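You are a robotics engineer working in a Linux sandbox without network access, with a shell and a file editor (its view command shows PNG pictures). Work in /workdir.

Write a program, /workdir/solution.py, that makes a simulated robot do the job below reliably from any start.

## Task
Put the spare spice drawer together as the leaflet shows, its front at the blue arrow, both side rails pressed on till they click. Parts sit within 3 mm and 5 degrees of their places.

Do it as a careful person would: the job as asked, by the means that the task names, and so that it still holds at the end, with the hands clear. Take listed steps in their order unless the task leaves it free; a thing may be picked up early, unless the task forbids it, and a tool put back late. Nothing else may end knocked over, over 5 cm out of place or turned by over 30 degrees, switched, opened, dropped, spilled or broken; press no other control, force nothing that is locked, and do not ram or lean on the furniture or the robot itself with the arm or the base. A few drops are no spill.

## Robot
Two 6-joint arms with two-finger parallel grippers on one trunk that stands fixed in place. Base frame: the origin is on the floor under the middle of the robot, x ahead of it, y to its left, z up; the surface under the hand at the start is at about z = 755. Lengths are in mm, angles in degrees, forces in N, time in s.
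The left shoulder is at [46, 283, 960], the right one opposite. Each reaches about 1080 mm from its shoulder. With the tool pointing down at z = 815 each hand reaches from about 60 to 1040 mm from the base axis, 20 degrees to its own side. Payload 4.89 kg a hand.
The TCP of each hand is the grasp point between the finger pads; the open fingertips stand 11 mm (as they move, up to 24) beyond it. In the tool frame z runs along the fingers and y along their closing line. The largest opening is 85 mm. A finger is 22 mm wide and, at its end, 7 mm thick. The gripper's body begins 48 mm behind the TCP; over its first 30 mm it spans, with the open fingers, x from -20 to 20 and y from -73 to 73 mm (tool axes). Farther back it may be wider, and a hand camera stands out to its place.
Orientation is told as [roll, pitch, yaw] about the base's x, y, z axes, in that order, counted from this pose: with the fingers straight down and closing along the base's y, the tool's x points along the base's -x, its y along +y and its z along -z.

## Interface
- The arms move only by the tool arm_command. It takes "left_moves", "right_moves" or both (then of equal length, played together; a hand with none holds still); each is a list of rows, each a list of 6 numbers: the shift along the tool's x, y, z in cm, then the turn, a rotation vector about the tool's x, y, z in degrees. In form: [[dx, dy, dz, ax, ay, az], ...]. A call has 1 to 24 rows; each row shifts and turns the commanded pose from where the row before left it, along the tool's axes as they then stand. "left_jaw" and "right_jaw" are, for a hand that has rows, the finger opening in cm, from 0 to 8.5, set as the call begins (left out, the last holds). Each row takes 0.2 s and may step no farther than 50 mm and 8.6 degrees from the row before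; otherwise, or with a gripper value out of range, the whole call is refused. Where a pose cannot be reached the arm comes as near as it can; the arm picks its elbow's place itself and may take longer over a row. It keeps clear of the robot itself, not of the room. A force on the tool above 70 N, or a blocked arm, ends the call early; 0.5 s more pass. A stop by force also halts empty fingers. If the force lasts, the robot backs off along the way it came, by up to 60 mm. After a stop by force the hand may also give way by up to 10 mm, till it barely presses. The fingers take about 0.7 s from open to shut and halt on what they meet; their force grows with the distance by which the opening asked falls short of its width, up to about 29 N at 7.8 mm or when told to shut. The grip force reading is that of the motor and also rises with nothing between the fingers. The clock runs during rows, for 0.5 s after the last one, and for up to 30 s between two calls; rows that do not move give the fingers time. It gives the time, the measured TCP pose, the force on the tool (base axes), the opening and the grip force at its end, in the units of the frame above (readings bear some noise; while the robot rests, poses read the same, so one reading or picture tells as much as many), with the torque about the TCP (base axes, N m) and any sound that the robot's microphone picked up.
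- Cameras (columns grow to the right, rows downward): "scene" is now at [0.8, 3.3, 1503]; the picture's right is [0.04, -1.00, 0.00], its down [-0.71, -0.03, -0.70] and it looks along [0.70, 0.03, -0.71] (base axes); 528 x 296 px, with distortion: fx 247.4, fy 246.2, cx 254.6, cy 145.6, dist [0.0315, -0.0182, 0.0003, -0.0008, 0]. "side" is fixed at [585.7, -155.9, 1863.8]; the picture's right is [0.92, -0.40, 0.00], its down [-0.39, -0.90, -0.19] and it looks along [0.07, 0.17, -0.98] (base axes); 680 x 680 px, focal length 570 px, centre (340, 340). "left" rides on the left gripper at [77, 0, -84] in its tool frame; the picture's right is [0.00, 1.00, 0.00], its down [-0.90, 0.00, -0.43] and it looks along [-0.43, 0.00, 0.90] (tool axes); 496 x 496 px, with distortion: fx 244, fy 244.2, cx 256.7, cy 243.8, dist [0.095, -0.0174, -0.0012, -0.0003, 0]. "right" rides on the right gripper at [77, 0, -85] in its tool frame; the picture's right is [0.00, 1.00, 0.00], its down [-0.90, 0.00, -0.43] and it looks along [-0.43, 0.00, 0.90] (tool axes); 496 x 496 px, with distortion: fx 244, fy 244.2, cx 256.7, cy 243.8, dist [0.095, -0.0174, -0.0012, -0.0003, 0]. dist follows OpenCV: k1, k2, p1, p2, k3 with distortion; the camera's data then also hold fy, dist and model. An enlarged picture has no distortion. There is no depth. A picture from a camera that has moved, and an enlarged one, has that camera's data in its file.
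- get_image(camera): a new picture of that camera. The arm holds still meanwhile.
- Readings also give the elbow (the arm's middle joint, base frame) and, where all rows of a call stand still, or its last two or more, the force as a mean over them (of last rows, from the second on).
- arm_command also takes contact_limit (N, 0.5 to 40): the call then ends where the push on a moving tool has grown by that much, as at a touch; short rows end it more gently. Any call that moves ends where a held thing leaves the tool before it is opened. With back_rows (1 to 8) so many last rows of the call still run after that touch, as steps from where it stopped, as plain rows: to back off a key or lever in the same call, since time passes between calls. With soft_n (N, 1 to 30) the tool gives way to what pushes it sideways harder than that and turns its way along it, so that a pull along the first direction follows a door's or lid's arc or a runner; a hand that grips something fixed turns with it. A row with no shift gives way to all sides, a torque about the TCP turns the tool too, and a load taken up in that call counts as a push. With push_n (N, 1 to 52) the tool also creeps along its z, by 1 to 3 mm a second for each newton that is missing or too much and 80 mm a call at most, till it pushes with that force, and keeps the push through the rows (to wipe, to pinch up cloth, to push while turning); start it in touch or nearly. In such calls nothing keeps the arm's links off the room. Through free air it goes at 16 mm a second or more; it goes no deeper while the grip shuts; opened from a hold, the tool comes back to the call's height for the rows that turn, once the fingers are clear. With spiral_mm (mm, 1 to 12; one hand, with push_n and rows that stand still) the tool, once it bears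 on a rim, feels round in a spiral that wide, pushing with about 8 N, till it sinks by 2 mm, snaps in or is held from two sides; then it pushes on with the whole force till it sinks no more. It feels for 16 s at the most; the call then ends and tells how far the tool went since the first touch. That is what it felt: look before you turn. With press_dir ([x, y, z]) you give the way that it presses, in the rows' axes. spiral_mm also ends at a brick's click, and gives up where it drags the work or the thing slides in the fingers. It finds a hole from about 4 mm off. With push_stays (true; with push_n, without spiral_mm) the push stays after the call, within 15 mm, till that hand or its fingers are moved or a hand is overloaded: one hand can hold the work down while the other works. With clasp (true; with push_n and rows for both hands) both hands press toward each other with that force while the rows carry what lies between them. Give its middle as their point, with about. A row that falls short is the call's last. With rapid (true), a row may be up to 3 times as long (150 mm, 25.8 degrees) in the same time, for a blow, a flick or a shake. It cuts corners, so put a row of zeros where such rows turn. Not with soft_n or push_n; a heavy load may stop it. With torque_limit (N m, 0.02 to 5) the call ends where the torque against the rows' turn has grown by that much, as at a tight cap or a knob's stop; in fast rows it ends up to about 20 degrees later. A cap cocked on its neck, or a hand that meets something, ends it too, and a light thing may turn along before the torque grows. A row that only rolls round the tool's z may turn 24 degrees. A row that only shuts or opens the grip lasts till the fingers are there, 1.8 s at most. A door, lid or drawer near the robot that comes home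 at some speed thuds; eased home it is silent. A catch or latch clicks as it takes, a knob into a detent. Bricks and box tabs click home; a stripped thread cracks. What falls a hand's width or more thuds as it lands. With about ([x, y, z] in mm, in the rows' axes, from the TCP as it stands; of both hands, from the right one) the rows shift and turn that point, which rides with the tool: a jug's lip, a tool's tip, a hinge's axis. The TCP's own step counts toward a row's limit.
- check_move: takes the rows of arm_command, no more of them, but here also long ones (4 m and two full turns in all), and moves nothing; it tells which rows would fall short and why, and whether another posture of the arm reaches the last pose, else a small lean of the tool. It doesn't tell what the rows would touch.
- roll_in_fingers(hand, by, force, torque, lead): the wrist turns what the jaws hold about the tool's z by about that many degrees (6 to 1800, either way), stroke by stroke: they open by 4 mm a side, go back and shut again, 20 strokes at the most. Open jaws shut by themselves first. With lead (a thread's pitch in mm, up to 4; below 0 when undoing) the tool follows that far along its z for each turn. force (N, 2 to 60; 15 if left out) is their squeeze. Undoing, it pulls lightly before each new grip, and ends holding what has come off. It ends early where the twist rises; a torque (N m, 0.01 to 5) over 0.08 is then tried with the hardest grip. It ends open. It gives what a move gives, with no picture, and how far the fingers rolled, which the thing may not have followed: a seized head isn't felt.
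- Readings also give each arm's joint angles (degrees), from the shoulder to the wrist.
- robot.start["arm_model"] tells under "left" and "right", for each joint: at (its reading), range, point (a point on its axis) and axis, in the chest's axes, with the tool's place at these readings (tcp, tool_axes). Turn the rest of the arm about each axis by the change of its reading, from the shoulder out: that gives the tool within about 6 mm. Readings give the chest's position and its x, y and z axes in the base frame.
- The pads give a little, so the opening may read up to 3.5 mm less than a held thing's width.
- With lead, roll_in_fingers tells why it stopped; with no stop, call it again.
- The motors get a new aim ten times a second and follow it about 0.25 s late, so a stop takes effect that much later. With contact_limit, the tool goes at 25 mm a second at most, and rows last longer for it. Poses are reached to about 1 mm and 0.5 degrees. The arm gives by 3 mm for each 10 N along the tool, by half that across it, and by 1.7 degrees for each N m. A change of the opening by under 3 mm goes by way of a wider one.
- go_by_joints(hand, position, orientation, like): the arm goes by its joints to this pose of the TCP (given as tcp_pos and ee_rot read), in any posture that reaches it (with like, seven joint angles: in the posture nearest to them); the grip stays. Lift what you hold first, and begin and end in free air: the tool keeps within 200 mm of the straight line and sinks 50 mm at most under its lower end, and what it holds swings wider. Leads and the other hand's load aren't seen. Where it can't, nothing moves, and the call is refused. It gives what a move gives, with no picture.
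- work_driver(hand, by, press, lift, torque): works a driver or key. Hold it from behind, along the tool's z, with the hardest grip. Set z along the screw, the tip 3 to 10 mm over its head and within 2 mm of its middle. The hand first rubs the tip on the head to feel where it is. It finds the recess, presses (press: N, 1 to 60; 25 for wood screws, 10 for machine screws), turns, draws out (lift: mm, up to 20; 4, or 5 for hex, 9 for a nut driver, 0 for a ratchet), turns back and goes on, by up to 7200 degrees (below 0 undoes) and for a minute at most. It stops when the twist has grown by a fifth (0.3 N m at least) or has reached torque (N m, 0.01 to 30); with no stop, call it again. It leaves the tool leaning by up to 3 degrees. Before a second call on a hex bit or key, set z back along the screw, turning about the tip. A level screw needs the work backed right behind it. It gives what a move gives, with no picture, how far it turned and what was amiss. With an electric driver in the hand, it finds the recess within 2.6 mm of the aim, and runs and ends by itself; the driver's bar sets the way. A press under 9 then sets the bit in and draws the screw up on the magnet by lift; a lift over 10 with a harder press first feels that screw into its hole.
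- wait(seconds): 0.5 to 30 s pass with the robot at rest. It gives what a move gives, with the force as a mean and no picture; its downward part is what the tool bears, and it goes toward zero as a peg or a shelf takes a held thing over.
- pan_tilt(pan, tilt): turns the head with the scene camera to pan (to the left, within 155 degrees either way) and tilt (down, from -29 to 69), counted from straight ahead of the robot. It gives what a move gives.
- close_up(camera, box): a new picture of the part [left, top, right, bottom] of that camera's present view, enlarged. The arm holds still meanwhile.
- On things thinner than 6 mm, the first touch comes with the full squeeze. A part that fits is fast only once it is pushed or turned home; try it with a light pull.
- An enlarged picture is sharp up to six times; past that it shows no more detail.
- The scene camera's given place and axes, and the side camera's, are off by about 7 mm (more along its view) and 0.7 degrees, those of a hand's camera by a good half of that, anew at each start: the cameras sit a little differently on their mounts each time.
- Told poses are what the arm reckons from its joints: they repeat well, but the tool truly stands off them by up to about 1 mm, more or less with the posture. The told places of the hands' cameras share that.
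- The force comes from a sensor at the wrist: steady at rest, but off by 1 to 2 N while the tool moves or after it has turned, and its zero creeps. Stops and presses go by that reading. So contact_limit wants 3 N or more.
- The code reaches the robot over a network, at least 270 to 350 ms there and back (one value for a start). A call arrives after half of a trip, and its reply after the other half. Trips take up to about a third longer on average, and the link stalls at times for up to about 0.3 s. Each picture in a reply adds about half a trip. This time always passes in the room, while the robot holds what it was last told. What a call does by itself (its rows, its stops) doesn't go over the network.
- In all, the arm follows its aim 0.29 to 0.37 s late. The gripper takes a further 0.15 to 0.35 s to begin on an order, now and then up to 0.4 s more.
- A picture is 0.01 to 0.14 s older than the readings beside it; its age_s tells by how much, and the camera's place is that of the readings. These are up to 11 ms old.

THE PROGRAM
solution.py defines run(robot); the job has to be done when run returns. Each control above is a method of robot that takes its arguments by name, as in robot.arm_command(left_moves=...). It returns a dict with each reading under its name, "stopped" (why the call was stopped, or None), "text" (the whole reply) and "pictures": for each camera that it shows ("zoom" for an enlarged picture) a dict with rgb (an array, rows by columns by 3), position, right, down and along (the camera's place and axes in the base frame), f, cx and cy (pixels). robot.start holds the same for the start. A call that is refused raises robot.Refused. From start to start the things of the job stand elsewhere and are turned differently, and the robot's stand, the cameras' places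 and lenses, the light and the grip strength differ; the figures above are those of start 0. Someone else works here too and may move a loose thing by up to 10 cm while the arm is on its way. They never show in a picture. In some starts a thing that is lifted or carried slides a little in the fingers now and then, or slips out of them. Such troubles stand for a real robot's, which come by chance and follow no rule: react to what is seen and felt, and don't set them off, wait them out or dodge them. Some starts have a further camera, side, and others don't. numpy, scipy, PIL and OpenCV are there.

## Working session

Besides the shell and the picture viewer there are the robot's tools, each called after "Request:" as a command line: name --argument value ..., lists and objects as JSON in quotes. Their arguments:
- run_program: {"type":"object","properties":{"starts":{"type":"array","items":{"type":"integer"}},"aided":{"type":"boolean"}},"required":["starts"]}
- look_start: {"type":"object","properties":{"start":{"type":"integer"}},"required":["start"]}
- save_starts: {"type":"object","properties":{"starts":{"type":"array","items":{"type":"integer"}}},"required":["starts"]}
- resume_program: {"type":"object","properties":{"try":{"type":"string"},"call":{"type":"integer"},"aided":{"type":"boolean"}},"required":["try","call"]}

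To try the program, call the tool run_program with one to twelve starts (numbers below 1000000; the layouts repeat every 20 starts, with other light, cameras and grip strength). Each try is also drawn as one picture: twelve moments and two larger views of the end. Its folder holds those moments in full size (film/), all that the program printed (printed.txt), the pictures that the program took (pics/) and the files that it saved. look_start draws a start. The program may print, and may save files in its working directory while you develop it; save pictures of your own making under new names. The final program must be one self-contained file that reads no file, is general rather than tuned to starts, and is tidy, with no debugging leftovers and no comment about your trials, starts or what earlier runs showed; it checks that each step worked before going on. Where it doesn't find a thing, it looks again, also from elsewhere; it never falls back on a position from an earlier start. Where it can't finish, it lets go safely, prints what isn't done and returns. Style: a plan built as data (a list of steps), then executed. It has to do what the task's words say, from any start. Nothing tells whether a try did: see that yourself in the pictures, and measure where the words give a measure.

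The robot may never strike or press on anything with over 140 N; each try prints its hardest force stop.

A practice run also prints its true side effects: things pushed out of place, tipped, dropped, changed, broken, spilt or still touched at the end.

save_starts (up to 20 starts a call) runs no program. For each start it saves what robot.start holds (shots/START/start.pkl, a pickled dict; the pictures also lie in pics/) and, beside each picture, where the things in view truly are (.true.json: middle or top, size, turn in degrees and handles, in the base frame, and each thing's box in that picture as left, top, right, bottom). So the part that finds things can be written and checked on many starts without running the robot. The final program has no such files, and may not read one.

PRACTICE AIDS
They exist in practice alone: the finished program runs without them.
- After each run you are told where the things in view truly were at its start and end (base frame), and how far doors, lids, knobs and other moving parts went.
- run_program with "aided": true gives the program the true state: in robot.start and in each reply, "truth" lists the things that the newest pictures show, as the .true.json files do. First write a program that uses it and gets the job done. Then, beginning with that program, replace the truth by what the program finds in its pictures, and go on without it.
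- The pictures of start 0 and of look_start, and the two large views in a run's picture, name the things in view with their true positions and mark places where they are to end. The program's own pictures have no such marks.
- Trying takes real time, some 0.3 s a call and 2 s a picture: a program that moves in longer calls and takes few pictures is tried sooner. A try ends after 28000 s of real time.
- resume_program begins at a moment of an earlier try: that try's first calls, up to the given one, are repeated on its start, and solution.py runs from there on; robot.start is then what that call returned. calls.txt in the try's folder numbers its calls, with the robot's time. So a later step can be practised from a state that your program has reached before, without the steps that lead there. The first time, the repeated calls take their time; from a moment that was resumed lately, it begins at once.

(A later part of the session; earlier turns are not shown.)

Request:
run_program --starts '[20,21,22,23,24,25,26,27,28,29,30,39]' --aided true

```text
start 20: the program ran to its end; ended at 474 s after 159 calls; force stops 0; side effects: none; picture: runs/013_start20/film.png
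truly, at the start (base frame, mm): drawer base middle [709.0, 33.0, 784.0], turned -99.0 degrees; back panel middle [805.0, 331.0, 790.0], turned -93.0 degrees; drawer front middle [789.0, -348.0, 806.0], turned -99.0 degrees; lengthwise divider middle [753.0, 334.0, 784.0], turned -93.0 degrees; cross divider middle [698.0, 337.0, 784.0], turned -93.0 degrees; cross divider middle [643.0, 340.0, 784.0], turned -93.0 degrees; cross divider middle [588.0, 344.0, 784.0], turned -93.0 degrees; bar handle middle [699.0, -334.0, 793.0], turned -99.0 degrees; label clip middle [961.0, -261.0, 766.0], turned -55.0 degrees; side rail middle [572.0, -314.0, 780.0], turned -9.0 degrees; side rail middle [621.0, -322.0, 780.0], turned -9.0 degrees; fittings rack middle [685.0, -332.0, 778.0], turned -99.0 degrees; panel rack middle [698.0, 337.0, 762.0], turned -93.0 degrees; leaflet middle [970.0, 224.0, 888.0], turned -91.0 degrees
truly, at the end (base frame, mm): drawer base middle [709.0, 33.0, 784.0], turned -99.0 degrees; back panel middle [796.0, 20.0, 792.0], turned -99.0 degrees; drawer front middle [611.0, 49.0, 801.0], turned -99.0 degrees; lengthwise divider middle [726.0, 200.0, 757.0], turned -12.0 degrees; cross divider middle [698.0, 338.0, 784.0], turned -93.0 degrees; cross divider middle [643.0, 340.0, 784.0], turned -93.0 degrees; cross divider middle [588.0, 344.0, 784.0], turned -93.0 degrees; bar handle middle [699.0, -334.0, 793.0], turned -99.0 degrees; label clip middle [961.0, -261.0, 766.0], turned -55.0 degrees; side rail middle [572.0, -314.0, 780.0], turned -9.0 degrees; side rail middle [621.0, -322.0, 780.0], turned -9.0 degrees; fittings rack middle [685.0, -332.0, 778.0], turned -99.0 degrees; panel rack middle [698.0, 337.0, 762.0], turned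 -93.0 degrees
While trying to fit the back panel: the part has left the left hand
While trying to fit the lengthwise divider: the part has left the left hand
While trying to fit the lengthwise divider: no grip on the lengthwise divider serves
While trying to fit the lengthwise divider: no grip on the lengthwise divider serves
While trying to fit the lengthwise divider: no grip on the lengthwise divider serves
Not done: fit the lengthwise divider; fit the rear cross divider; fit the middle cross divider; fit the front cross divider; fit the left side rail; fit the right side rail; fit the bar handle; fit the label clip; look the drawer over; make sure that the back panel is still home; make sure that the drawer front is still home; make sure that the lengthwise divider is still home; make sure that the rear cross divider is still home; make sure that the middle cross divider is still home; make sure that the front cross divider is still home; make sure that the left side rail is still home; make sure that the right side rail is still home; make sure that the bar handle is still home; make sure that the label clip is still home

start 21: the program ran to its end; ended at 501 s after 143 calls; force stops 0; side effects: none; picture: runs/013_start21/film.png
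truly, at the start (base frame, mm): drawer base middle [683.0, -29.0, 784.0], turned -94.0 degrees; back panel middle [754.0, 205.0, 790.0], turned -112.0 degrees; drawer front middle [802.0, -419.0, 806.0], turned -102.0 degrees; lengthwise divider middle [706.0, 225.0, 784.0], turned -112.0 degrees; cross divider middle [655.0, 246.0, 784.0], turned -112.0 degrees; cross divider middle [604.0, 267.0, 784.0], turned -112.0 degrees; cross divider middle [553.0, 288.0, 784.0], turned -112.0 degrees; bar handle middle [713.0, -400.0, 793.0], turned -102.0 degrees; label clip middle [624.0, -191.0, 766.0], turned 167.0 degrees; side rail middle [586.0, -373.0, 780.0], turned -12.0 degrees; side rail middle [635.0, -384.0, 780.0], turned -12.0 degrees; fittings rack middle [699.0, -397.0, 778.0], turned -102.0 degrees; panel rack middle [655.0, 246.0, 762.0], turned -112.0 degrees; leaflet middle [926.0, 170.0, 888.0], turned -90.0 degrees
truly, at the end (base frame, mm): drawer base middle [683.0, -27.0, 784.0], turned -94.0 degrees; back panel middle [771.0, -33.0, 792.0], turned -94.0 degrees; drawer front middle [786.0, -294.0, 793.0], turned -100.0 degrees; lengthwise divider middle [706.0, 225.0, 784.0], turned -112.0 degrees; cross divider middle [655.0, 246.0, 784.0], turned -112.0 degrees; cross divider middle [604.0, 267.0, 784.0], turned -112.0 degrees; cross divider middle [553.0, 288.0, 784.0], turned -112.0 degrees; bar handle middle [713.0, -400.0, 793.0], turned -102.0 degrees; label clip middle [624.0, -191.0, 766.0], turned 167.0 degrees; side rail middle [587.0, -374.0, 780.0], turned -12.0 degrees; side rail middle [635.0, -384.0, 780.0], turned -12.0 degrees; fittings rack middle [699.0, -397.0, 778.0], turned -102.0 degrees
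While trying to fit the back panel: the part has left the left hand
While trying to fit the drawer front: the part has left the right hand
While trying to fit the drawer front: no grip on the drawer front serves
While trying to fit the drawer front: no grip on the drawer front serves
While trying to fit the drawer front: no grip on the drawer front serves
Not done: fit the drawer front; fit the lengthwise divider; fit the rear cross divider; fit the middle cross divider; fit the front cross divider; fit the left side rail; fit the right side rail; fit the bar handle; fit the label clip; look the drawer over; make sure that the back panel is still home; make sure that the drawer front is still home; make sure that the lengthwise divider is still home; make sure that the rear cross divider is still home; make sure that the middle cross divider is still home; make sure that the front cross divider is still home; make sure that the left side rail is still home; make sure that the right side rail is still home; make sure that the bar handle is still home; make sure that the label clip is still home

start 22: the program ran to its end; ended at 1211 s after 467 calls; force stops 0; side effects: none; picture: runs/013_start22/film.png
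truly, at the start (base frame, mm): drawer base middle [701.0, 0.0, 784.0], turned -86.0 degrees; back panel middle [754.0, 287.0, 790.0], turned -97.0 degrees; drawer front middle [872.0, -294.0, 806.0], turned -73.0 degrees; lengthwise divider middle [702.0, 293.0, 784.0], turned -97.0 degrees; cross divider middle [648.0, 300.0, 784.0], turned -97.0 degrees; cross divider middle [593.0, 307.0, 784.0], turned -97.0 degrees; cross divider middle [539.0, 314.0, 784.0], turned -97.0 degrees; bar handle middle [785.0, -320.0, 793.0], turned -73.0 degrees; label clip middle [548.0, 117.0, 766.0], turned 112.0 degrees; side rail middle [661.0, -357.0, 780.0], turned 17.0 degrees; side rail middle [709.0, -343.0, 780.0], turned 17.0 degrees; panel rack middle [648.0, 300.0, 762.0], turned -97.0 degrees; fittings rack middle [771.0, -324.0, 778.0], turned -73.0 degrees; leaflet middle [926.0, 198.0, 888.0], turned -91.0 degrees
truly, at the end (base frame, mm): drawer base middle [701.0, 0.0, 784.0], turned -86.0 degrees; back panel middle [788.0, 6.0, 792.0], turned -86.0 degrees; drawer front middle [602.0, -6.0, 801.0], turned -86.0 degrees; lengthwise divider middle [701.0, 0.0, 786.0], turned 4.0 degrees; cross divider middle [659.0, -3.0, 786.0], turned -86.0 degrees; cross divider middle [701.0, 1.0, 786.0], turned 94.0 degrees; cross divider middle [744.0, 3.0, 786.0], turned 94.0 degrees; bar handle middle [576.0, -8.0, 827.0], turned 94.0 degrees; label clip middle [592.0, -7.0, 836.0], turned -86.0 degrees; side rail middle [695.0, 104.0, 822.0], turned 94.0 degrees; side rail middle [708.0, -103.0, 822.0], turned 94.0 degrees; panel rack middle [648.0, 300.0, 762.0], turned -97.0 degrees
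While trying to fit the back panel: the part has left the left hand
While trying to fit the rear cross divider: the part has left the left hand
While trying to fit the front cross divider: the part has left the left hand
While trying to fit the bar handle: the part has left the right hand
The drawer is put together.

start 23: the program ran to its end; ended at 477 s after 158 calls; force stops 0; side effects: none; picture: runs/013_start23/film.png
truly, at the start (base frame, mm): drawer base middle [571.0, 22.0, 784.0], turned -83.0 degrees; back panel middle [659.0, 364.0, 790.0], turned -96.0 degrees; drawer front middle [767.0, -227.0, 806.0], turned -68.0 degrees; lengthwise divider middle [607.0, 369.0, 784.0], turned -96.0 degrees; cross divider middle [552.0, 375.0, 784.0], turned -96.0 degrees; cross divider middle [497.0, 380.0, 784.0], turned -96.0 degrees; cross divider middle [443.0, 386.0, 784.0], turned -96.0 degrees; bar handle middle [683.0, -261.0, 793.0], turned -68.0 degrees; label clip middle [777.0, -25.0, 766.0], turned -173.0 degrees; side rail middle [563.0, -309.0, 780.0], turned 22.0 degrees; side rail middle [609.0, -290.0, 780.0], turned 22.0 degrees; fittings rack middle [670.0, -266.0, 778.0], turned -68.0 degrees; panel rack middle [552.0, 375.0, 762.0], turned -96.0 degrees; leaflet middle [819.0, 273.0, 888.0], turned -89.0 degrees
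truly, at the end (base frame, mm): drawer base middle [571.0, 22.0, 784.0], turned -83.0 degrees; back panel middle [658.0, 33.0, 792.0], turned -83.0 degrees; drawer front middle [806.0, -164.0, 774.0], turned -66.0 degrees; lengthwise divider middle [607.0, 369.0, 784.0], turned -96.0 degrees; cross divider middle [552.0, 375.0, 784.0], turned -96.0 degrees; cross divider middle [497.0, 380.0, 784.0], turned -96.0 degrees; cross divider middle [443.0, 386.0, 784.0], turned -96.0 degrees; bar handle middle [683.0, -261.0, 793.0], turned -68.0 degrees; label clip middle [777.0, -25.0, 766.0], turned -172.0 degrees; side rail middle [563.0, -309.0, 780.0], turned 22.0 degrees; side rail middle [609.0, -290.0, 780.0], turned 22.0 degrees; panel rack middle [552.0, 375.0, 762.0], turned -96.0 degrees; fittings rack middle [670.0, -266.0, 778.0], turned -68.0 degrees
While trying to fit the back panel: the part has left the left hand
While trying to fit the back panel: the fingers met something on their way to the back panel
While trying to fit the drawer front: the part has left the right hand
While trying to fit the drawer front: no grip on the drawer front serves
While trying to fit the drawer front: no grip on the drawer front serves
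While trying to fit the drawer front: no grip on the drawer front serves
Not done: fit the drawer front; fit the lengthwise divider; fit the rear cross divider; fit the middle cross divider; fit the front cross divider; fit the left side rail; fit the right side rail; fit the bar handle; fit the label clip; look the drawer over; make sure that the back panel is still home; make sure that the drawer front is still home; make sure that the lengthwise divider is still home; make sure that the rear cross divider is still home; make sure that the middle cross divider is still home; make sure that the front cross divider is still home; make sure that the left side rail is still home; make sure that the right side rail is still home; make sure that the bar handle is still home; make sure that the label clip is still home

start 24: the program ran to its end; ended at 370 s after 121 calls; force stops 0; side effects: none; picture: runs/013_start24/film.png
truly, at the start (base frame, mm): drawer base middle [719.0, -9.0, 784.0], turned -72.0 degrees; back panel middle [797.0, 279.0, 790.0], turned -88.0 degrees; drawer front middle [801.0, -337.0, 806.0], turned -84.0 degrees; lengthwise divider middle [744.0, 277.0, 784.0], turned -88.0 degrees; cross divider middle [689.0, 275.0, 784.0], turned -88.0 degrees; cross divider middle [634.0, 273.0, 784.0], turned -88.0 degrees; cross divider middle [579.0, 270.0, 784.0], turned -88.0 degrees; bar handle middle [711.0, -347.0, 793.0], turned -84.0 degrees; label clip middle [600.0, -204.0, 766.0], turned 39.0 degrees; side rail middle [582.0, -362.0, 780.0], turned 6.0 degrees; side rail middle [632.0, -371.0, 789.0], turned -8.0 degrees; panel rack middle [689.0, 275.0, 762.0], turned -88.0 degrees; fittings rack middle [697.0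, -349.0, 778.0], turned -84.0 degrees; leaflet middle [964.0, 193.0, 888.0], turned -91.0 degrees
truly, at the end (base frame, mm): drawer base middle [719.0, -9.0, 784.0], turned -72.0 degrees; back panel middle [802.0, 18.0, 792.0], turned -72.0 degrees; drawer front middle [810.0, -235.0, 779.0], turned -68.0 degrees; lengthwise divider middle [744.0, 277.0, 784.0], turned -88.0 degrees; cross divider middle [689.0, 275.0, 784.0], turned -88.0 degrees; cross divider middle [634.0, 273.0, 784.0], turned -88.0 degrees; cross divider middle [579.0, 270.0, 784.0], turned -88.0 degrees; bar handle middle [711.0, -348.0, 793.0], turned -84.0 degrees; label clip middle [600.0, -204.0, 766.0], turned 39.0 degrees; side rail middle [582.0, -362.0, 780.0], turned 6.0 degrees; side rail middle [632.0, -371.0, 789.0], turned -8.0 degrees; fittings rack middle [697.0, -349.0, 778.0], turned -84.0 degrees
While trying to fit the drawer front: the part has left the right hand
While trying to fit the drawer front: no grip on the drawer front serves
While trying to fit the drawer front: no grip on the drawer front serves
While trying to fit the drawer front: no grip on the drawer front serves
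Not done: fit the drawer front; fit the lengthwise divider; fit the rear cross divider; fit the middle cross divider; fit the front cross divider; fit the left side rail; fit the right side rail; fit the bar handle; fit the label clip; look the drawer over; make sure that the back panel is still home; make sure that the drawer front is still home; make sure that the lengthwise divider is still home; make sure that the rear cross divider is still home; make sure that the middle cross divider is still home; make sure that the front cross divider is still home; make sure that the left side rail is still home; make sure that the right side rail is still home; make sure that the bar handle is still home; make sure that the label clip is still home

start 25: the program ran to its end; ended at 1088 s after 416 calls; force stops 0; side effects: none; picture: runs/013_start25/film.png
truly, at the start (base frame, mm): drawer base middle [712.0, 112.0, 784.0], turned -164.0 degrees; back panel middle [845.0, 380.0, 790.0], turned -113.0 degrees; drawer front middle [888.0, -171.0, 806.0], turned -64.0 degrees; lengthwise divider middle [797.0, 401.0, 784.0], turned -113.0 degrees; cross divider middle [746.0, 422.0, 784.0], turned -113.0 degrees; cross divider middle [696.0, 444.0, 784.0], turned -113.0 degrees; cross divider middle [646.0, 466.0, 784.0], turned -113.0 degrees; bar handle middle [806.0, -211.0, 793.0], turned -64.0 degrees; label clip middle [898.0, 54.0, 766.0], turned -113.0 degrees; side rail middle [690.0, -268.0, 780.0], turned 26.0 degrees; side rail middle [735.0, -246.0, 780.0], turned 26.0 degrees; panel rack middle [746.0, 422.0, 762.0], turned -113.0 degrees; leaflet middle [1019.0, 334.0, 888.0], turned -89.0 degrees; fittings rack middle [794.0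, -217.0, 778.0], turned -64.0 degrees
truly, at the end (base frame, mm): drawer base middle [712.0, 112.0, 784.0], turned -164.0 degrees; back panel middle [736.0, 28.0, 792.0], turned -164.0 degrees; drawer front middle [685.0, 208.0, 801.0], turned -164.0 degrees; lengthwise divider middle [712.0, 112.0, 786.0], turned -74.0 degrees; cross divider middle [700.0, 153.0, 786.0], turned -164.0 degrees; cross divider middle [712.0, 112.0, 786.0], turned -164.0 degrees; cross divider middle [724.0, 71.0, 786.0], turned -164.0 degrees; bar handle middle [678.0, 233.0, 827.0], turned -164.0 degrees; label clip middle [683.0, 218.0, 836.0], turned -163.0 degrees; side rail middle [812.0, 141.0, 822.0], turned -164.0 degrees; side rail middle [612.0, 84.0, 822.0], turned -164.0 degrees; panel rack middle [748.0, 422.0, 762.0], turned -113.0 degrees
While trying to fit the lengthwise divider: the lengthwise divider is not where it was
While trying to fit the label clip: the part has left the right hand
The drawer is put together.

start 26: the program ran to its end; ended at 775 s after 367 calls; force stops 0; side effects: none; picture: runs/013_start26/film.png
truly, at the start (base frame, mm): drawer base middle [794.0, 45.0, 784.0], turned -87.0 degrees; back panel middle [836.0, 385.0, 790.0], turned -93.0 degrees; drawer front middle [881.0, -358.0, 806.0], turned -118.0 degrees; lengthwise divider middle [784.0, 387.0, 784.0], turned -93.0 degrees; cross divider middle [729.0, 390.0, 784.0], turned -93.0 degrees; cross divider middle [674.0, 392.0, 784.0], turned -93.0 degrees; cross divider middle [619.0, 395.0, 784.0], turned -93.0 degrees; bar handle middle [800.0, -316.0, 793.0], turned -118.0 degrees; label clip middle [648.0, 82.0, 766.0], turned 115.0 degrees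; side rail middle [686.0, -256.0, 780.0], turned -28.0 degrees; side rail middle [730.0, -279.0, 780.0], turned -28.0 degrees; fittings rack middle [788.0, -309.0, 778.0], turned -118.0 degrees; panel rack middle [729.0, 390.0, 762.0], turned -93.0 degrees
truly, at the end (base frame, mm): drawer base middle [793.0, 45.0, 784.0], turned -87.0 degrees; back panel middle [881.0, 49.0, 792.0], turned -87.0 degrees; drawer front middle [694.0, 39.0, 801.0], turned -87.0 degrees; lengthwise divider middle [793.0, 45.0, 786.0], turned 3.0 degrees; cross divider middle [750.0, 42.0, 786.0], turned -87.0 degrees; cross divider middle [793.0, 44.0, 786.0], turned -87.0 degrees; cross divider middle [836.0, 47.0, 786.0], turned 93.0 degrees; bar handle middle [668.0, 38.0, 827.0], turned -87.0 degrees; label clip middle [684.0, 39.0, 836.0], turned 93.0 degrees; side rail middle [787.0, 148.0, 822.0], turned -87.0 degrees; side rail middle [799.0, -59.0, 822.0], turned -87.0 degrees; panel rack middle [729.0, 390.0, 762.0], turned -93.0 degrees
The drawer is put together.

start 27: the program ran to its end; ended at 1039 s after 419 calls; force stops 0; side effects: none; picture: runs/013_start27/film.png
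truly, at the start (base frame, mm): drawer base middle [682.0, -9.0, 784.0], turned -175.0 degrees; back panel middle [758.0, 365.0, 790.0], turned -106.0 degrees; drawer front middle [846.0, -320.0, 806.0], turned -105.0 degrees; lengthwise divider middle [708.0, 379.0, 784.0], turned -106.0 degrees; cross divider middle [655.0, 394.0, 784.0], turned -106.0 degrees; cross divider middle [602.0, 409.0, 784.0], turned -106.0 degrees; cross divider middle [549.0, 424.0, 784.0], turned -106.0 degrees; bar handle middle [758.0, -296.0, 793.0], turned -105.0 degrees; label clip middle [518.0, -64.0, 766.0], turned 135.0 degrees; side rail middle [634.0, -262.0, 780.0], turned -15.0 degrees; side rail middle [682.0, -275.0, 780.0], turned -15.0 degrees; fittings rack middle [745.0, -292.0, 778.0], turned -105.0 degrees; panel rack middle [655.0, 394.0, 762.0], turned -106.0 degrees
truly, at the end (base frame, mm): drawer base middle [682.0, -9.0, 784.0], turned -175.0 degrees; back panel middle [689.0, -96.0, 792.0], turned -175.0 degrees; drawer front middle [674.0, 90.0, 801.0], turned -175.0 degrees; lengthwise divider middle [682.0, -9.0, 786.0], turned 95.0 degrees; cross divider middle [678.0, 34.0, 786.0], turned -175.0 degrees; cross divider middle [682.0, -9.0, 786.0], turned -175.0 degrees; cross divider middle [686.0, -52.0, 786.0], turned 4.0 degrees; bar handle middle [672.0, 116.0, 827.0], turned -175.0 degrees; label clip middle [674.0, 100.0, 836.0], turned -175.0 degrees; side rail middle [786.0, -1.0, 822.0], turned 5.0 degrees; side rail middle [578.0, -17.0, 822.0], turned 5.0 degrees; panel rack middle [653.0, 394.0, 762.0], turned -106.0 degrees
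While trying to fit the rear cross divider: the part has left the left hand
While trying to fit the front cross divider: the front cross divider does not lie as it seemed to
While trying to fit the label clip: the part has left the left hand
While trying to fit the label clip: the label clip is not where it was
The drawer is put together.

start 28: the program ran to its end; ended at 1117 s after 432 calls; force stops 0; side effects: none; picture: runs/013_start28/film.png
truly, at the start (base frame, mm): drawer base middle [747.0, 59.0, 784.0], turned -177.0 degrees; back panel middle [838.0, 343.0, 790.0], turned -94.0 degrees; drawer front middle [921.0, -283.0, 806.0], turned -81.0 degrees; lengthwise divider middle [786.0, 347.0, 784.0], turned -94.0 degrees; cross divider middle [731.0, 350.0, 784.0], turned -94.0 degrees; cross divider middle [676.0, 353.0, 784.0], turned -94.0 degrees; cross divider middle [621.0, 357.0, 784.0], turned -94.0 degrees; bar handle middle [831.0, -297.0, 793.0], turned -81.0 degrees; label clip middle [973.0, -50.0, 766.0], turned 60.0 degrees; side rail middle [704.0, -316.0, 780.0], turned 9.0 degrees; side rail middle [753.0, -309.0, 780.0], turned 9.0 degrees; fittings rack middle [817.0, -299.0, 778.0], turned -81.0 degrees; panel rack middle [731.0, 350.0, 762.0], turned -94.0 degrees
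truly, at the end (base frame, mm): drawer base middle [746.0, 59.0, 784.0], turned -177.0 degrees; back panel middle [752.0, -28.0, 792.0], turned -177.0 degrees; drawer front middle [740.0, 158.0, 801.0], turned -177.0 degrees; lengthwise divider middle [747.0, 59.0, 786.0], turned 94.0 degrees; cross divider middle [744.0, 102.0, 786.0], turned -177.0 degrees; cross divider middle [747.0, 59.0, 786.0], turned 3.0 degrees; cross divider middle [749.0, 16.0, 786.0], turned -177.0 degrees; bar handle middle [738.0, 185.0, 827.0], turned 3.0 degrees; label clip middle [739.0, 169.0, 836.0], turned 3.0 degrees; side rail middle [850.0, 65.0, 822.0], turned -177.0 degrees; side rail middle [643.0, 53.0, 822.0], turned -176.0 degrees; panel rack middle [732.0, 350.0, 762.0], turned -94.0 degrees
While trying to fit the back panel: the part has left the left hand
While trying to fit the lengthwise divider: the part has left the left hand
While trying to fit the middle cross divider: the part has left the left hand
While trying to fit the bar handle: the part has left the right hand
The drawer is put together.

start 29: the program ran to its end; ended at 1411 s after 494 calls; force stops 0; side effects: none; picture: runs/013_start29/film.png
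truly, at the start (base frame, mm): drawer base middle [722.0, 10.0, 784.0], turned 96.0 degrees; back panel middle [802.0, 306.0, 790.0], turned -109.0 degrees; drawer front middle [815.0, -310.0, 806.0], turned -93.0 degrees; lengthwise divider middle [753.0, 322.0, 784.0], turned -109.0 degrees; cross divider middle [700.0, 340.0, 784.0], turned -109.0 degrees; cross divider middle [648.0, 358.0, 784.0], turned -109.0 degrees; cross divider middle [596.0, 375.0, 784.0], turned -109.0 degrees; bar handle middle [724.0, -306.0, 793.0], turned -93.0 degrees; label clip middle [582.0, -167.0, 766.0], turned 172.0 degrees; side rail middle [596.0, -299.0, 780.0], turned -3.0 degrees; side rail middle [664.0, -317.0, 787.0], turned -13.0 degrees; fittings rack middle [710.0, -305.0, 778.0], turned -93.0 degrees; panel rack middle [700.0, 340.0, 762.0], turned -109.0 degrees
truly, at the end (base frame, mm): drawer base middle [722.0, 10.0, 784.0], turned 96.0 degrees; back panel middle [635.0, 0.0, 792.0], turned 96.0 degrees; drawer front middle [821.0, 21.0, 801.0], turned 96.0 degrees; lengthwise divider middle [722.0, 10.0, 786.0], turned -174.0 degrees; cross divider middle [765.0, 14.0, 786.0], turned 97.0 degrees; cross divider middle [722.0, 9.0, 786.0], turned 97.0 degrees; cross divider middle [679.0, 5.0, 786.0], turned 96.0 degrees; bar handle middle [847.0, 24.0, 827.0], turned -84.0 degrees; label clip middle [831.0, 22.0, 836.0], turned -83.0 degrees; side rail middle [734.0, -93.0, 822.0], turned -84.0 degrees; side rail middle [711.0, 113.0, 822.0], turned -84.0 degrees; panel rack middle [700.0, 340.0, 762.0], turned -109.0 degrees; fittings rack middle [710.0, -305.0, 778.0], turned -93.0 degrees
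While trying to fit the rear cross divider: the part has left the left hand
While trying to fit the front cross divider: the part has left the left hand
While trying to fit the right side rail: the part has left the right hand
While trying to fit the bar handle: the part has left the right hand
While trying to fit the label clip: the part has left the right hand
The drawer is put together.

start 30: the program ran to its end; ended at 1151 s after 419 calls; force stops 0; side effects: dr handle is still touched; picture: runs/013_start30/film.png
truly, at the start (base frame, mm): drawer base middle [635.0, 52.0, 784.0], turned -96.0 degrees; back panel middle [806.0, 347.0, 790.0], turned -78.0 degrees; drawer front middle [800.0, -182.0, 806.0], turned -86.0 degrees; lengthwise divider middle [755.0, 337.0, 784.0], turned -78.0 degrees; cross divider middle [701.0, 325.0, 784.0], turned -78.0 degrees; cross divider middle [647.0, 314.0, 784.0], turned -78.0 degrees; cross divider middle [593.0, 303.0, 784.0], turned -78.0 degrees; bar handle middle [710.0, -188.0, 793.0], turned -86.0 degrees; label clip middle [916.0, -70.0, 766.0], turned 58.0 degrees; side rail middle [581.0, -196.0, 780.0], turned 4.0 degrees; side rail middle [631.0, -193.0, 780.0], turned 4.0 degrees; panel rack middle [701.0, 325.0, 762.0], turned -78.0 degrees; fittings rack middle [696.0, -189.0, 778.0], turned -86.0 degrees; leaflet middle [971.0, 238.0, 888.0], turned -88.0 degrees
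truly, at the end (base frame, mm): drawer base middle [635.0, 52.0, 784.0], turned -96.0 degrees; back panel middle [722.0, 43.0, 792.0], turned -96.0 degrees; drawer front middle [536.0, 62.0, 801.0], turned -96.0 degrees; lengthwise divider middle [635.0, 52.0, 786.0], turned 174.0 degrees; cross divider middle [592.0, 56.0, 786.0], turned -96.0 degrees; cross divider middle [635.0, 52.0, 786.0], turned -96.0 degrees; cross divider middle [678.0, 48.0, 786.0], turned -96.0 degrees; bar handle middle [832.0, -36.0, 893.0], turned -164.0 degrees; label clip middle [916.0, -70.0, 766.0], turned 58.0 degrees; side rail middle [646.0, 155.0, 822.0], turned -96.0 degrees; side rail middle [624.0, -51.0, 822.0], turned -96.0 degrees; fittings rack middle [696.0, -189.0, 778.0], turned -86.0 degrees; leaflet middle [971.0, 238.0, 888.0], turned -88.0 degrees; panel rack middle [701.0, 325.0, 762.0], turned -78.0 degrees
While trying to fit the lengthwise divider: the part has left the left hand
While trying to fit the lengthwise divider: the part has left the left hand
While trying to fit the bar handle: the part has left the right hand
While trying to fit the bar handle: the part has left the right hand
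While trying to fit the bar handle: the fingers met something on their way to the bar handle
While trying to fit the bar handle: the fingers met something on their way to the bar handle
While trying to fit the bar handle: the fingers met something on their way to the bar handle
While trying to take the hands away: there is no room to put the bar handle down
While trying to take the hands away: there is no room to put the bar handle down
While trying to take the hands away: there is no room to put the bar handle down
Not done: fit the bar handle; fit the label clip; look the drawer over; make sure that the back panel is still home; make sure that the drawer front is still home; make sure that the lengthwise divider is still home; make sure that the rear cross divider is still home; make sure that the middle cross divider is still home; make sure that the front cross divider is still home; make sure that the left side rail is still home; make sure that the right side rail is still home; make sure that the bar handle is still home; make sure that the label clip is still home

start 39: the program ran to its end; ended at 846 s after 374 calls; force stops 0; side effects: none; picture: runs/013_start39/film.png
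truly, at the start (base frame, mm): drawer base middle [563.0, 57.0, 784.0], turned -172.0 degrees; back panel middle [658.0, 403.0, 790.0], turned -81.0 degrees; drawer front middle [667.0, -255.0, 806.0], turned -86.0 degrees; lengthwise divider middle [606.0, 395.0, 784.0], turned -81.0 degrees; cross divider middle [552.0, 386.0, 784.0], turned -81.0 degrees; cross divider middle [497.0, 377.0, 784.0], turned -81.0 degrees; cross divider middle [443.0, 368.0, 784.0], turned -81.0 degrees; bar handle middle [576.0, -261.0, 793.0], turned -86.0 degrees; label clip middle [575.0, -124.0, 766.0], turned -21.0 degrees; side rail middle [447.0, -270.0, 780.0], turned 4.0 degrees; side rail middle [497.0, -266.0, 780.0], turned 4.0 degrees; panel rack middle [552.0, 386.0, 762.0], turned -81.0 degrees; leaflet middle [820.0, 255.0, 888.0], turned -91.0 degrees; fittings rack middle [562.0, -262.0, 778.0], turned -86.0 degrees
truly, at the end (base frame, mm): drawer base middle [563.0, 57.0, 784.0], turned -172.0 degrees; back panel middle [576.0, -30.0, 792.0], turned -172.0 degrees; drawer front middle [549.0, 155.0, 801.0], turned -172.0 degrees; lengthwise divider middle [563.0, 57.0, 786.0], turned -82.0 degrees; cross divider middle [558.0, 99.0, 786.0], turned -172.0 degrees; cross divider middle [564.0, 57.0, 786.0], turned -172.0 degrees; cross divider middle [570.0, 14.0, 786.0], turned 8.0 degrees; bar handle middle [546.0, 181.0, 827.0], turned -172.0 degrees; label clip middle [548.0, 165.0, 836.0], turned 8.0 degrees; side rail middle [666.0, 72.0, 822.0], turned -172.0 degrees; side rail middle [460.0, 42.0, 822.0], turned -172.0 degrees; panel rack middle [552.0, 386.0, 762.0], turned -81.0 degrees; fittings rack middle [563.0, -262.0, 778.0], turned -86.0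 degrees
The drawer is put together.
```

```bash
cd /workdir; for s in 20 21 22 23 24 25 26 27 28 29 30 39; do echo "== $s $(grep -c 'CHAOS drop' runs/013_start$s/log.txt) chaos, $(grep -c 'has left' runs/013_start$s/log.txt) left; $(tail -1 runs/013_start$s/log.txt)"; done; cat lg.sh mont.py | head -30; for s in 20 21 23 24; do grep -B3 -m1 'no grip' runs/013_start$s/log.txt | grep settle | tail -1 | cut -c1-150; done
```

```text
== 20 2 chaos, 2 left; END 1146s
== 21 2 chaos, 2 left; END 1272s
== 22 4 chaos, 4 left; END 2379s
== 23 2 chaos, 2 left; END 1163s
== 24 1 chaos, 1 left; END 938s
== 25 1 chaos, 1 left; END 2326s
== 26 0 chaos, 0 left; END 1763s
== 27 2 chaos, 2 left; END 2224s
== 28 4 chaos, 4 left; END 2308s
== 29 4 chaos, 5 left; END 2708s
== 30 2 chaos, 4 left; END 2573s
== 39 0 chaos, 0 left; END 1865s
#!/bin/bash
# lg.sh RUN START PATTERN BEFORE AFTER
grep -m${6:-1} -B${4:-10} -A${5:-3} -E "$3" runs/$(printf %03d $1)_start$2/log.txt | sed 's/; the commanded.*//; s/the force on the tool changed by as much as was asked/CONTACT/' | cut -c1-${W:-200}
import sys
from PIL import Image, ImageDraw
import numpy as np
def mont(files,out,cols,scale=1,rot=False,gain=1):
    ims=[Image.open(f).convert('RGB') for f in files]
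    if rot: ims=[i.rotate(180) for i in ims]
    if gain!=1: ims=[Image.fromarray((255*(np.array(i)/255.)**(1/gain)).astype('uint8')) for i in ims]
    w=max(i.width for i in ims);h=max(i.height for i in ims)
    W=Image.new('RGB',(w*cols,h*((len(ims)+cols-1)//cols)))
    for k,i in enumerate(ims):
        ImageDraw.Draw(i).text((3,3),files[k].split('/')[-1],fill=(255,255,0))
        W.paste(i,((k%cols)*w,(k//cols)*h))
    if scale!=1: W=W.resize((int(W.width*scale),int(W.height*scale)),Image.LANCZOS)
    W.save(out)
if __name__=='__main__':
    # out cols scale rot gain dir names...
    mont([f'{sys.argv[6]}/x_{n}.png' for n in sys.argv[7:]],sys.argv[1],int(sys.argv[2]),float(sys.argv[3]),int(sys.argv[4]),float(sys.argv[5]))
#72 875s settle lengthwise divider [722.38 177.17 757.12 2.85 -89.52 -105.07] True M(0.77 0.66)
#63 1098s settle drawer front [754.69 -289.01 816.01 -176.79 41.17 172.59] True M(0.78 0.41) M(0.78 0.41) M(0.78 0.41) M(0.78 0.41)
#67 1028s settle drawer front [770.51 -180.14 784.13 179.97 62.33 -155.82] True M(0.80 0.52)
#48 717s settle drawer front [774.52 -251.30 770.06 -106.08 83.38 -83.91] True M(0.83 0.56)
```

```bash
cd /workdir && cat > nn.py <<'E'
"""python3 nn.py RUN [k=0.8] START:N ...: stacks note pictures into v/x.jpg"""
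import sys,cv2,numpy as np
k=1;ims=[]
for a in sys.argv[2:]:
    if a.startswith('k='): k=float(a[2:]);continue
    s,n=a.split(':');im=cv2.imread('/workdir/runs/%03d_start%s/n%03d.jpg'%(int(sys.argv[1]),s,int(n)))[:,:1520];ims.append(im)
w=max(i.shape[1] for i in ims);im=np.vstack([np.pad(i,((0,0),(0,w-i.shape[1]),(0,0))) for i in ims]);cv2.imwrite('/workdir/v/x.jpg',cv2.resize(im,None,fx=k,fy=k,interpolation=cv2.INTER_AREA))
E
python3 nn.py 13 k=0.8 20:72 21:63 23:67 24:48
```

```text
(no output)
```

View /workdir/v/x.jpg

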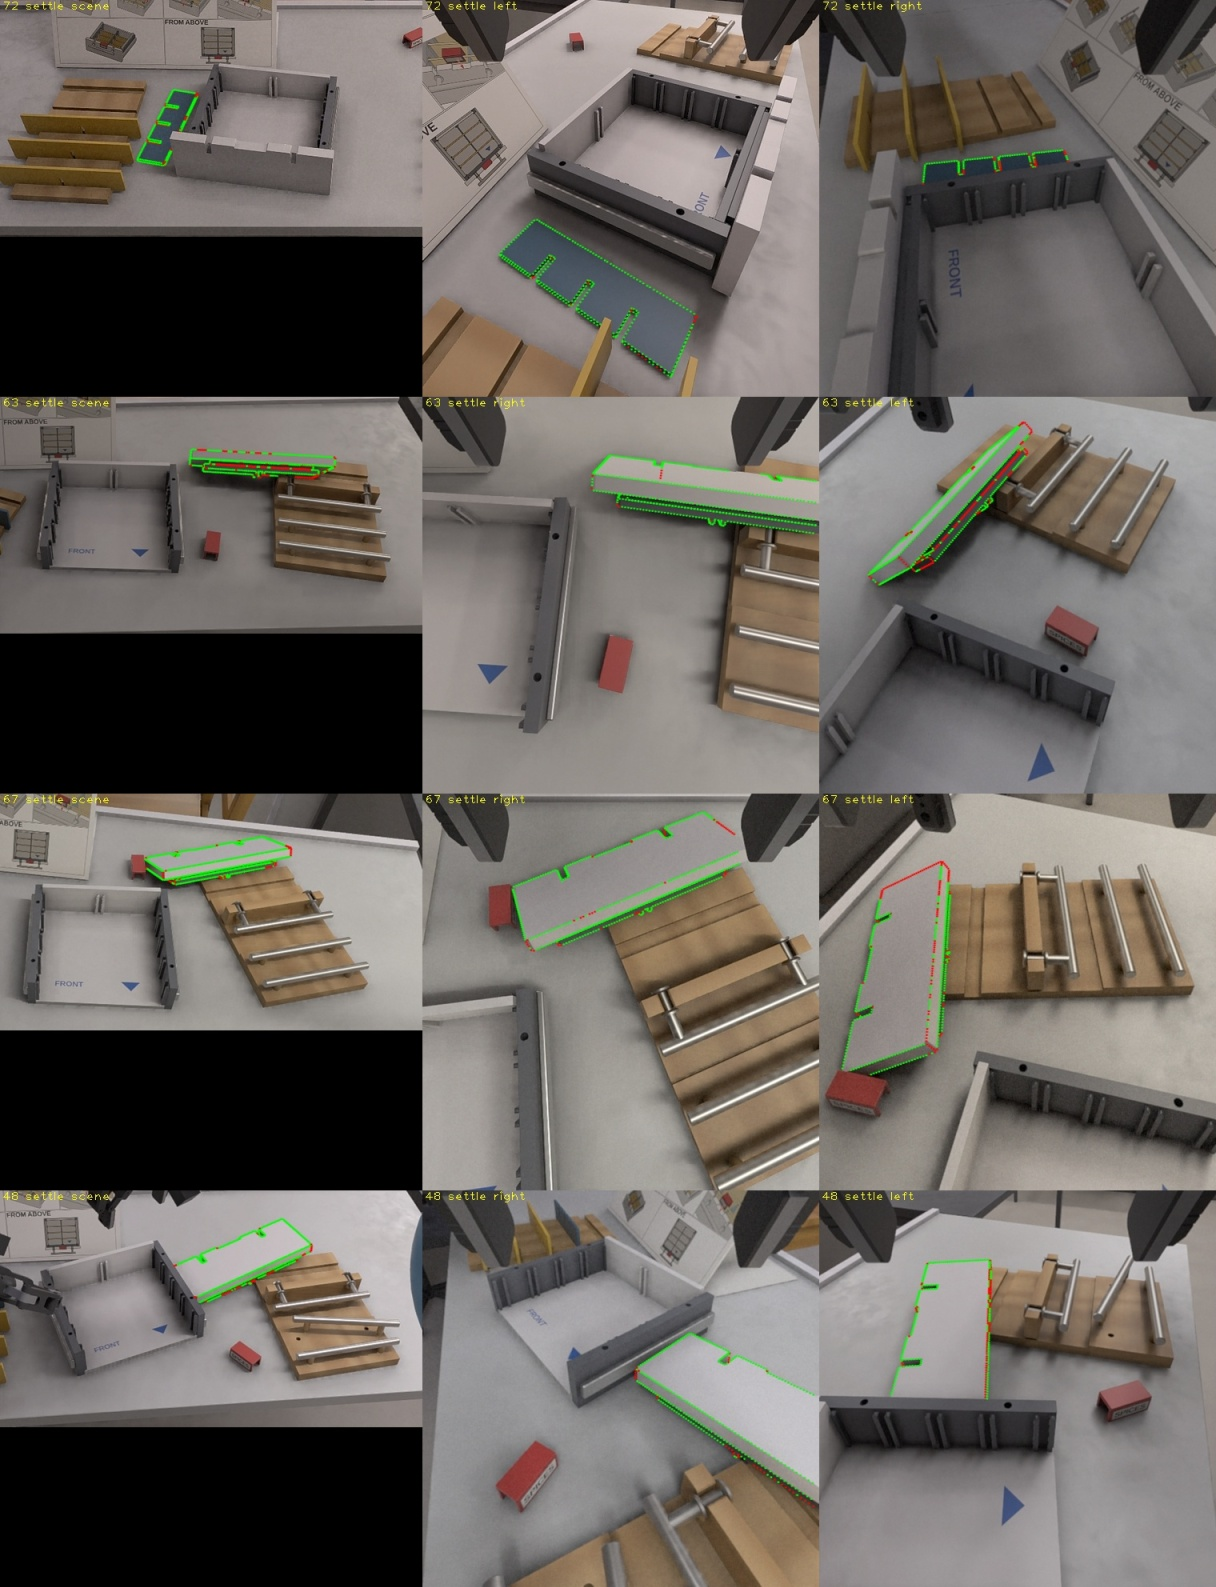

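```bash
cd /workdir && grep -n "CHAOS\|PRINT While\|relay\| hold " runs/013_start30/log.txt | cut -c1-230 | tail -22; W=170 ./lg.sh 13 30 "fingers met" 12 1
```

```text
149:#69 928s hold lengthwise divider left 18 [-21.32 22.00 23.00 -69.28 69.28 -69.28]
158:#71 998s relay lengthwise divider left [-21.32 22.00 23.00 -69.28 69.28 -69.28] [0.00 -22.00 42.41 127.28 127.28 0.00] [802.21 -6.50 874.72 23.51 40.73 -56.77]
193:#85 1154s hold rear cross divider left 18 [0.00 -22.00 42.41 127.28 127.28 0.00]
224:#99 1249s hold middle cross divider left 18 [0.00 -22.00 42.41 127.28 127.28 0.00]
254:#113 1328s hold front cross divider left 18 [0.00 -22.00 42.41 127.28 127.28 0.00]
284:#127 1442s hold left side rail right 18 [0.00 0.00 14.50 127.27 -127.27 -0.02]
312:#138 1530s hold right side rail right 18 [-0.00 0.00 8.50 -127.28 127.28 -0.00]
339:#149 1607s hold bar handle right 9 [0.19 0.00 8.50 126.65 -126.65 -1.39]
347:PRINT While trying to fit the bar handle: the part has left the right hand
357:#154 1818s hold bar handle right 18 [13.29 -38.00 14.27 102.18 -102.18 -40.20]
363:CHAOS drop bar handle 2 10
369:PRINT While trying to fit the bar handle: the part has left the right hand
379:#159 2085s hold bar handle right 9 [13.30 -38.00 14.26 102.14 -102.14 -40.24]
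387:#161 2173s relay bar handle right [13.30 -38.00 14.26 102.14 -102.14 -40.24] [0.22 3.20 10.04 121.36 121.64 -14.10] [827.59 -13.08 888.17 -8.90 -23.30 -73.65]
397:PRINT While trying to fit the bar handle: the fingers met something on their way to the bar handle
406:#165 2342s relay bar handle right [14.10 -38.64 14.11 102.60 -102.16 -40.51] [0.22 3.20 10.04 121.36 121.64 -14.10] [827.71 -12.47 887.96 -8.87 -23.14 -73.23]
414:PRINT While trying to fit the bar handle: the fingers met something on their way to the bar handle
423:#169 2476s relay bar handle right [14.36 -38.59 14.40 102.37 -102.41 -40.42] [0.22 3.20 10.04 121.36 121.64 -14.10] [827.67 -12.38 887.93 -8.87 -23.11 -73.15]
432:PRINT While trying to fit the bar handle: the fingers met something on their way to the bar handle
438:PRINT While trying to take the hands away: there is no room to put the bar handle down
440:PRINT While trying to take the hands away: there is no room to put the bar handle down
442:PRINT While trying to take the hands away: there is no room to put the bar handle down
  c364 t900 R n12  [692.7, -227.9, 889.1] [0.0, 0.0, 94.7] F [0.1, -0.1, -0.8] w 12.20
      truth bar handle [705.0, -189.0, 884.0] -85.00 43
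#161 2173s relay bar handle right [13.30 -38.00 14.26 102.14 -102.14 -40.24] [0.22 3.20 10.04 121.36 121.64 -14.10] [827.59 -13.08 888.17 -8.90 -23.30 -73.65]
  c365 t934 L n15  [450.4, 519.5, 1059.9] [0.0, -0.2, -0.3] F [0.2, -3.8, -0.5] w 84.70
  c366 t939 R n18  [791.0, -30.6, 903.7] [20.8, -6.6, 16.7] F [-3.5, 1.3, -3.4] w 12.20
      truth bar handle [832.0, -32.0, 898.0] -163.00 23
  c367 t946 L n24 {'jaw': 3.0} [649.0, 268.9, 1077.9] [0.7, -11.2, -94.2] F [0.4, -0.2, -0.5] w 30.40
  c368 t951 L n24 {'jaw': 3.0} [829.5, 11.4, 947.4] [20.8, -4.9, -167.7] F [0.3, 1.1, 0.3] w 30.40
#162 2243s settle bar handle [-37.93 0.73 19.56 179.58 43.32 -90.37] True M(0.81 0.69)
  c372 t955 L n3 {'jaw': 3.0} [827.5, 7.1, 936.9] [20.8, -4.9, -167.7] F [0.8, 1.2, 0.6] w 30.40
  c373 t958 L n12 {'contact_limit': 8} [829.0, -4.1, 905.0] [22.1, -4.9, -167.3] F [-0.3, 0.6, -0.9] w 30.40 stopped in row 12 (left hand): CONTACT (hand on the other arm
      truth bar handle [833.0, -36.0, 895.0] -164.00 22
PRINT While trying to fit the bar handle: the fingers met something on their way to the bar handle
  c374 t960 L n4  [828.5, 15.5, 951.8] [21.9, -4.9, -167.2] F [0.2, -0.1, -1.1] w 30.40
```

```bash
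cd /workdir && W=150 ./lg.sh 13 25 "not where" 5 8; echo; W=150 ./lg.sh 13 27 "does not lie" 4 0; echo;  W=150 ./lg.sh 13 27 "not where" 12 0; echo; W=150 ./lg.sh 13 23 "fingers met" 7 0
```

```text
#53 507s seated drawer front [0.26 -0.02 0.13] 0.14
#54 508s hold lengthwise divider left 18 [0.00 0.00 42.41 127.28 -127.28 0.00]
  c85 t216 L n24 {'jaw': 3.0} [762.9, 393.9, 879.8] [-9.2, 3.6, 37.6] F [-0.5, 1.4, -0.2] w 29.70
  c86 t219 L n8 {'jaw': 3.0} [797.5, 399.9, 856.6] [0.3, 0.5, 66.4] F [-1.1, 2.4, -0.5] w 29.70
#55 529s settle lengthwise divider [55.62 1.85 3.34 0.27 1.00 0.08] False M(0.00 0.00) M(0.00 0.00) M(0.00 0.00) M(0.00 0.00)
PRINT While trying to fit the lengthwise divider: the lengthwise divider is not where it was
  c90 t226 L n4  [797.3, 401.1, 906.4] [0.3, 0.5, 66.4] F [-1.3, 2.5, -1.0] w 29.70
  c91 t227 L n3  [797.5, 401.0, 914.7] [0.3, 0.5, 66.4] F [-1.2, 2.3, -0.9] w 29.70
  c92 t229 R n4  [657.9, 210.2, 943.5] [0.4, -11.8, 15.9] F [-0.9, -0.4, 0.3] w 23.70
  c93 t231 R n3  [657.9, 210.1, 943.3] [0.3, -11.7, 15.9] F [-1.2, -0.5, 0.5] w 23.70
  c94 t235 L n16 {'jaw': 8.5} [449.9, 520.1, 1059.7] [0.1, 0.0, 0.2] F [0.7, -0.8, -0.2] w 85.20
  c95 t240 R n20 {'jaw': 8.5} [447.6, -519.2, 1059.5] [-0.1, -0.1, -0.2] F [-0.8, 0.1, 0.7] w 85.20
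#56 564s settle base [711.40 111.64 754.48 -0.02 0.01 -74.14] True M(0.75 0.64)
#57 570s settle panel rack [745.63 421.67 754.52 -0.00 0.00 -23.29] True M(0.85 0.70)

#105 1345s seated middle cross divider [0.50 0.08 0.10] 1.09
#106 1345s hold front cross divider left 18 [0.00 -22.00 42.41 127.28 -127.28 0.00]
  c212 t547 L n24 {'jaw': 3.0} [649.3, 374.1, 857.5] [-0.3, 0.1, 74.2] F [-0.6, 2.0, 1.2] w 30.00
#107 1359s settle front cross divider [-3.06 -0.21 4.98 -1.05 12.79 0.25] True M(0.43 0.23) M(0.51 0.24) M(0.64 0.47) M(0.38 0.17)
PRINT While trying to fit the front cross divider: the front cross divider does not lie as it seemed to

  c355 t841 L n16 {'jaw': 8.5} [449.6, 520.5, 1059.6] [0.0, -0.1, -0.1] F [0.1, 1.2, 0.1] w 85.20
  c356 t843 R n3 {'jaw': 8.5} [450.0, -519.9, 1060.2] [-0.1, 0.0, -0.1] F [0.2, -1.3, -0.3] w 85.20
#168 1874s settle base [681.22 -8.57 755.54 -0.02 -0.01 -85.32] True M(0.68 0.45) M(0.68 0.45) M(0.40 0.20)
  c361 t854 R n15 {'jaw': 8.5} [397.7, -85.2, 983.5] [-0.2, -33.1, 10.0] F [1.0, -1.7, 0.2] w 85.20
  c363 t858 L n16 {'jaw': 8.5} [380.6, 99.6, 1076.6] [-0.2, -33.0, -50.0] F [-0.2, -0.6, 0.0] w 85.20
#169 1932s settle label clip [517.33 -63.80 755.75 0.16 2.31 45.20] True M(0.00 0.01) M(0.65 0.50) M(0.64 0.50) M(0.65 0.50) M(0.65 0.51) M(0.65 0.51)
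#170 1958s settle label clip [517.97 -63.74 755.80 -0.27 -0.62 46.14] True M(0.76 0.56)
#171 1966s hold label clip left 18 [0.00 0.00 36.20 127.28 127.28 0.00]
  c368 t897 R n15  [449.8, -519.8, 1059.8] [0.2, 0.1, 0.2] F [0.4, -1.1, -0.1] w 85.20
  c369 t900 L n10 {'jaw': 4.1} [519.6, -65.1, 845.0] [0.8, 0.3, -43.9] F [-0.3, 0.1, -0.5] w 40.80
      truth label clip [523.0, -8.0, 766.0] 138.00 0
#172 1981s settle label clip [520.41 -64.16 753.98 1.61 -4.20 43.02] False M(0.08 0.03) M(0.09 0.04) M(0.08 0.02) M(0.06 0.03)
PRINT While trying to fit the label clip: the label clip is not where it was

#34 425s hold back panel left 18 [-16.55 62.00 29.00 69.28 69.28 69.28]
  c53 t176 L n18 {'jaw': 7.6} [687.8, 178.1, 829.9] [-0.3, 0.1, -85.1] F [-0.9, 1.0, 0.2] w 76.00
#35 444s settle back panel [663.46 114.05 758.91 157.97 89.94 162.82] True M(0.76 0.64)
#36 444s doubt -462.38
  c57 t180 L n4 {'jaw': 7.6} [688.0, 177.9, 814.9] [-0.3, 0.1, -85.1] F [-0.6, 0.4, 0.3] w 76.00
  c58 t183 L n11 {'contact_limit': 8} [687.7, 177.8, 782.1] [0.2, -0.3, -85.1] F [0.8, -0.7, -0.2] w 76.00 stopped in row 10 (left hand): CONTACT
      truth leaflet [824.0, 274.0, 888.0] -88.00 0
PRINT While trying to fit the back panel: the fingers met something on their way to the back panel
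```

```bash
cd /workdir && grep -h " leaflet \[" runs/013_start*/log.txt | grep -v truth | cut -c1-130; python3 nn.py 13 k=0.8 25:55 27:107 23:35 30:162
```

```text
#4 16s table leaflet [897.01 230.36 760.00 -0.00 30.00 -0.68]
#13 86s settle leaflet [871.33 226.15 761.28 -0.02 30.00 -0.87] False M(0.20 0.20) M(0.32 0.35) M(0.34 0.34) M(0.34 0.34)
#4 19s table leaflet [849.25 151.60 760.00 -0.00 30.00 1.45]
#13 107s settle leaflet [828.63 170.52 759.28 -1.39 29.97 -1.69] False M(0.15 0.14) M(0.43 0.33) M(0.42 0.40) M(0.38 0.40)
#4 35s table leaflet [861.78 196.96 760.00 -0.00 30.00 -0.64]
#13 132s settle leaflet [828.59 197.85 761.40 0.91 29.99 1.18] False M(0.19 0.21) M(0.32 0.31) M(0.33 0.33) M(0.28 0.22)
#4 39s table leaflet [730.30 270.93 760.00 -0.00 30.00 0.01]
#13 144s settle leaflet [735.83 273.61 754.43 2.42 29.92 4.65] True M(0.42 0.34) M(0.47 0.40) M(0.47 0.40) M(0.48 0.40)
#4 19s table leaflet [887.34 193.52 760.00 -0.00 30.00 -1.54]
#13 109s settle leaflet [871.63 191.47 759.29 1.99 29.94 2.60] False M(0.24 0.20) M(0.40 0.39) M(0.40 0.39) M(0.39 0.37)
#4 17s table leaflet [936.60 316.44 760.00 -0.00 30.00 1.01]
#13 101s settle leaflet [909.52 331.33 771.86 -1.20 29.97 -2.25] False M(0.18 0.20) M(0.34 0.40) M(0.36 0.38) M(0.41 0.40)
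#4 25s table leaflet [931.99 304.71 760.00 -0.00 30.00 0.70]
#13 117s settle leaflet [921.29 295.82 764.18 2.18 30.00 2.82] False M(0.24 0.27) M(0.31 0.36) M(0.30 0.37) M(0.34 0.39)
#4 40s table leaflet [820.37 231.88 760.00 -0.00 30.00 0.50]
#13 149s settle leaflet [824.87 252.06 760.31 1.13 29.98 2.73] False M(0.22 0.18) M(0.38 0.40) M(0.40 0.28) M(0.41 0.40)
#4 39s table leaflet [924.16 252.29 760.00 -0.00 30.00 2.54]
#13 149s settle leaflet [937.71 255.28 752.63 3.17 29.96 6.94] False M(0.28 0.29) M(0.38 0.39) M(0.34 0.35) M(0.38 0.39)
#4 30s table leaflet [864.78 176.32 760.00 -0.00 30.00 1.47]
#13 117s settle leaflet [876.73 183.38 759.72 1.30 30.00 3.26] True M(0.29 0.29) M(0.47 0.40) M(0.45 0.40) M(0.43 0.40)
#4 30s table leaflet [873.68 237.05 760.00 -0.00 30.00 3.06]
#13 119s settle leaflet [858.95 233.87 767.29 -2.21 29.90 -2.01] True M(0.45 0.40) M(0.48 0.40) M(0.43 0.40) M(0.51 0.40)
#4 38s table leaflet [733.10 255.59 760.00 -0.00 30.00 -1.36]
#13 147s settle leaflet [737.16 258.78 755.17 2.43 29.91 3.42] True M(0.39 0.29) M(0.52 0.40) M(0.51 0.40) M(0.48 0.40)
```

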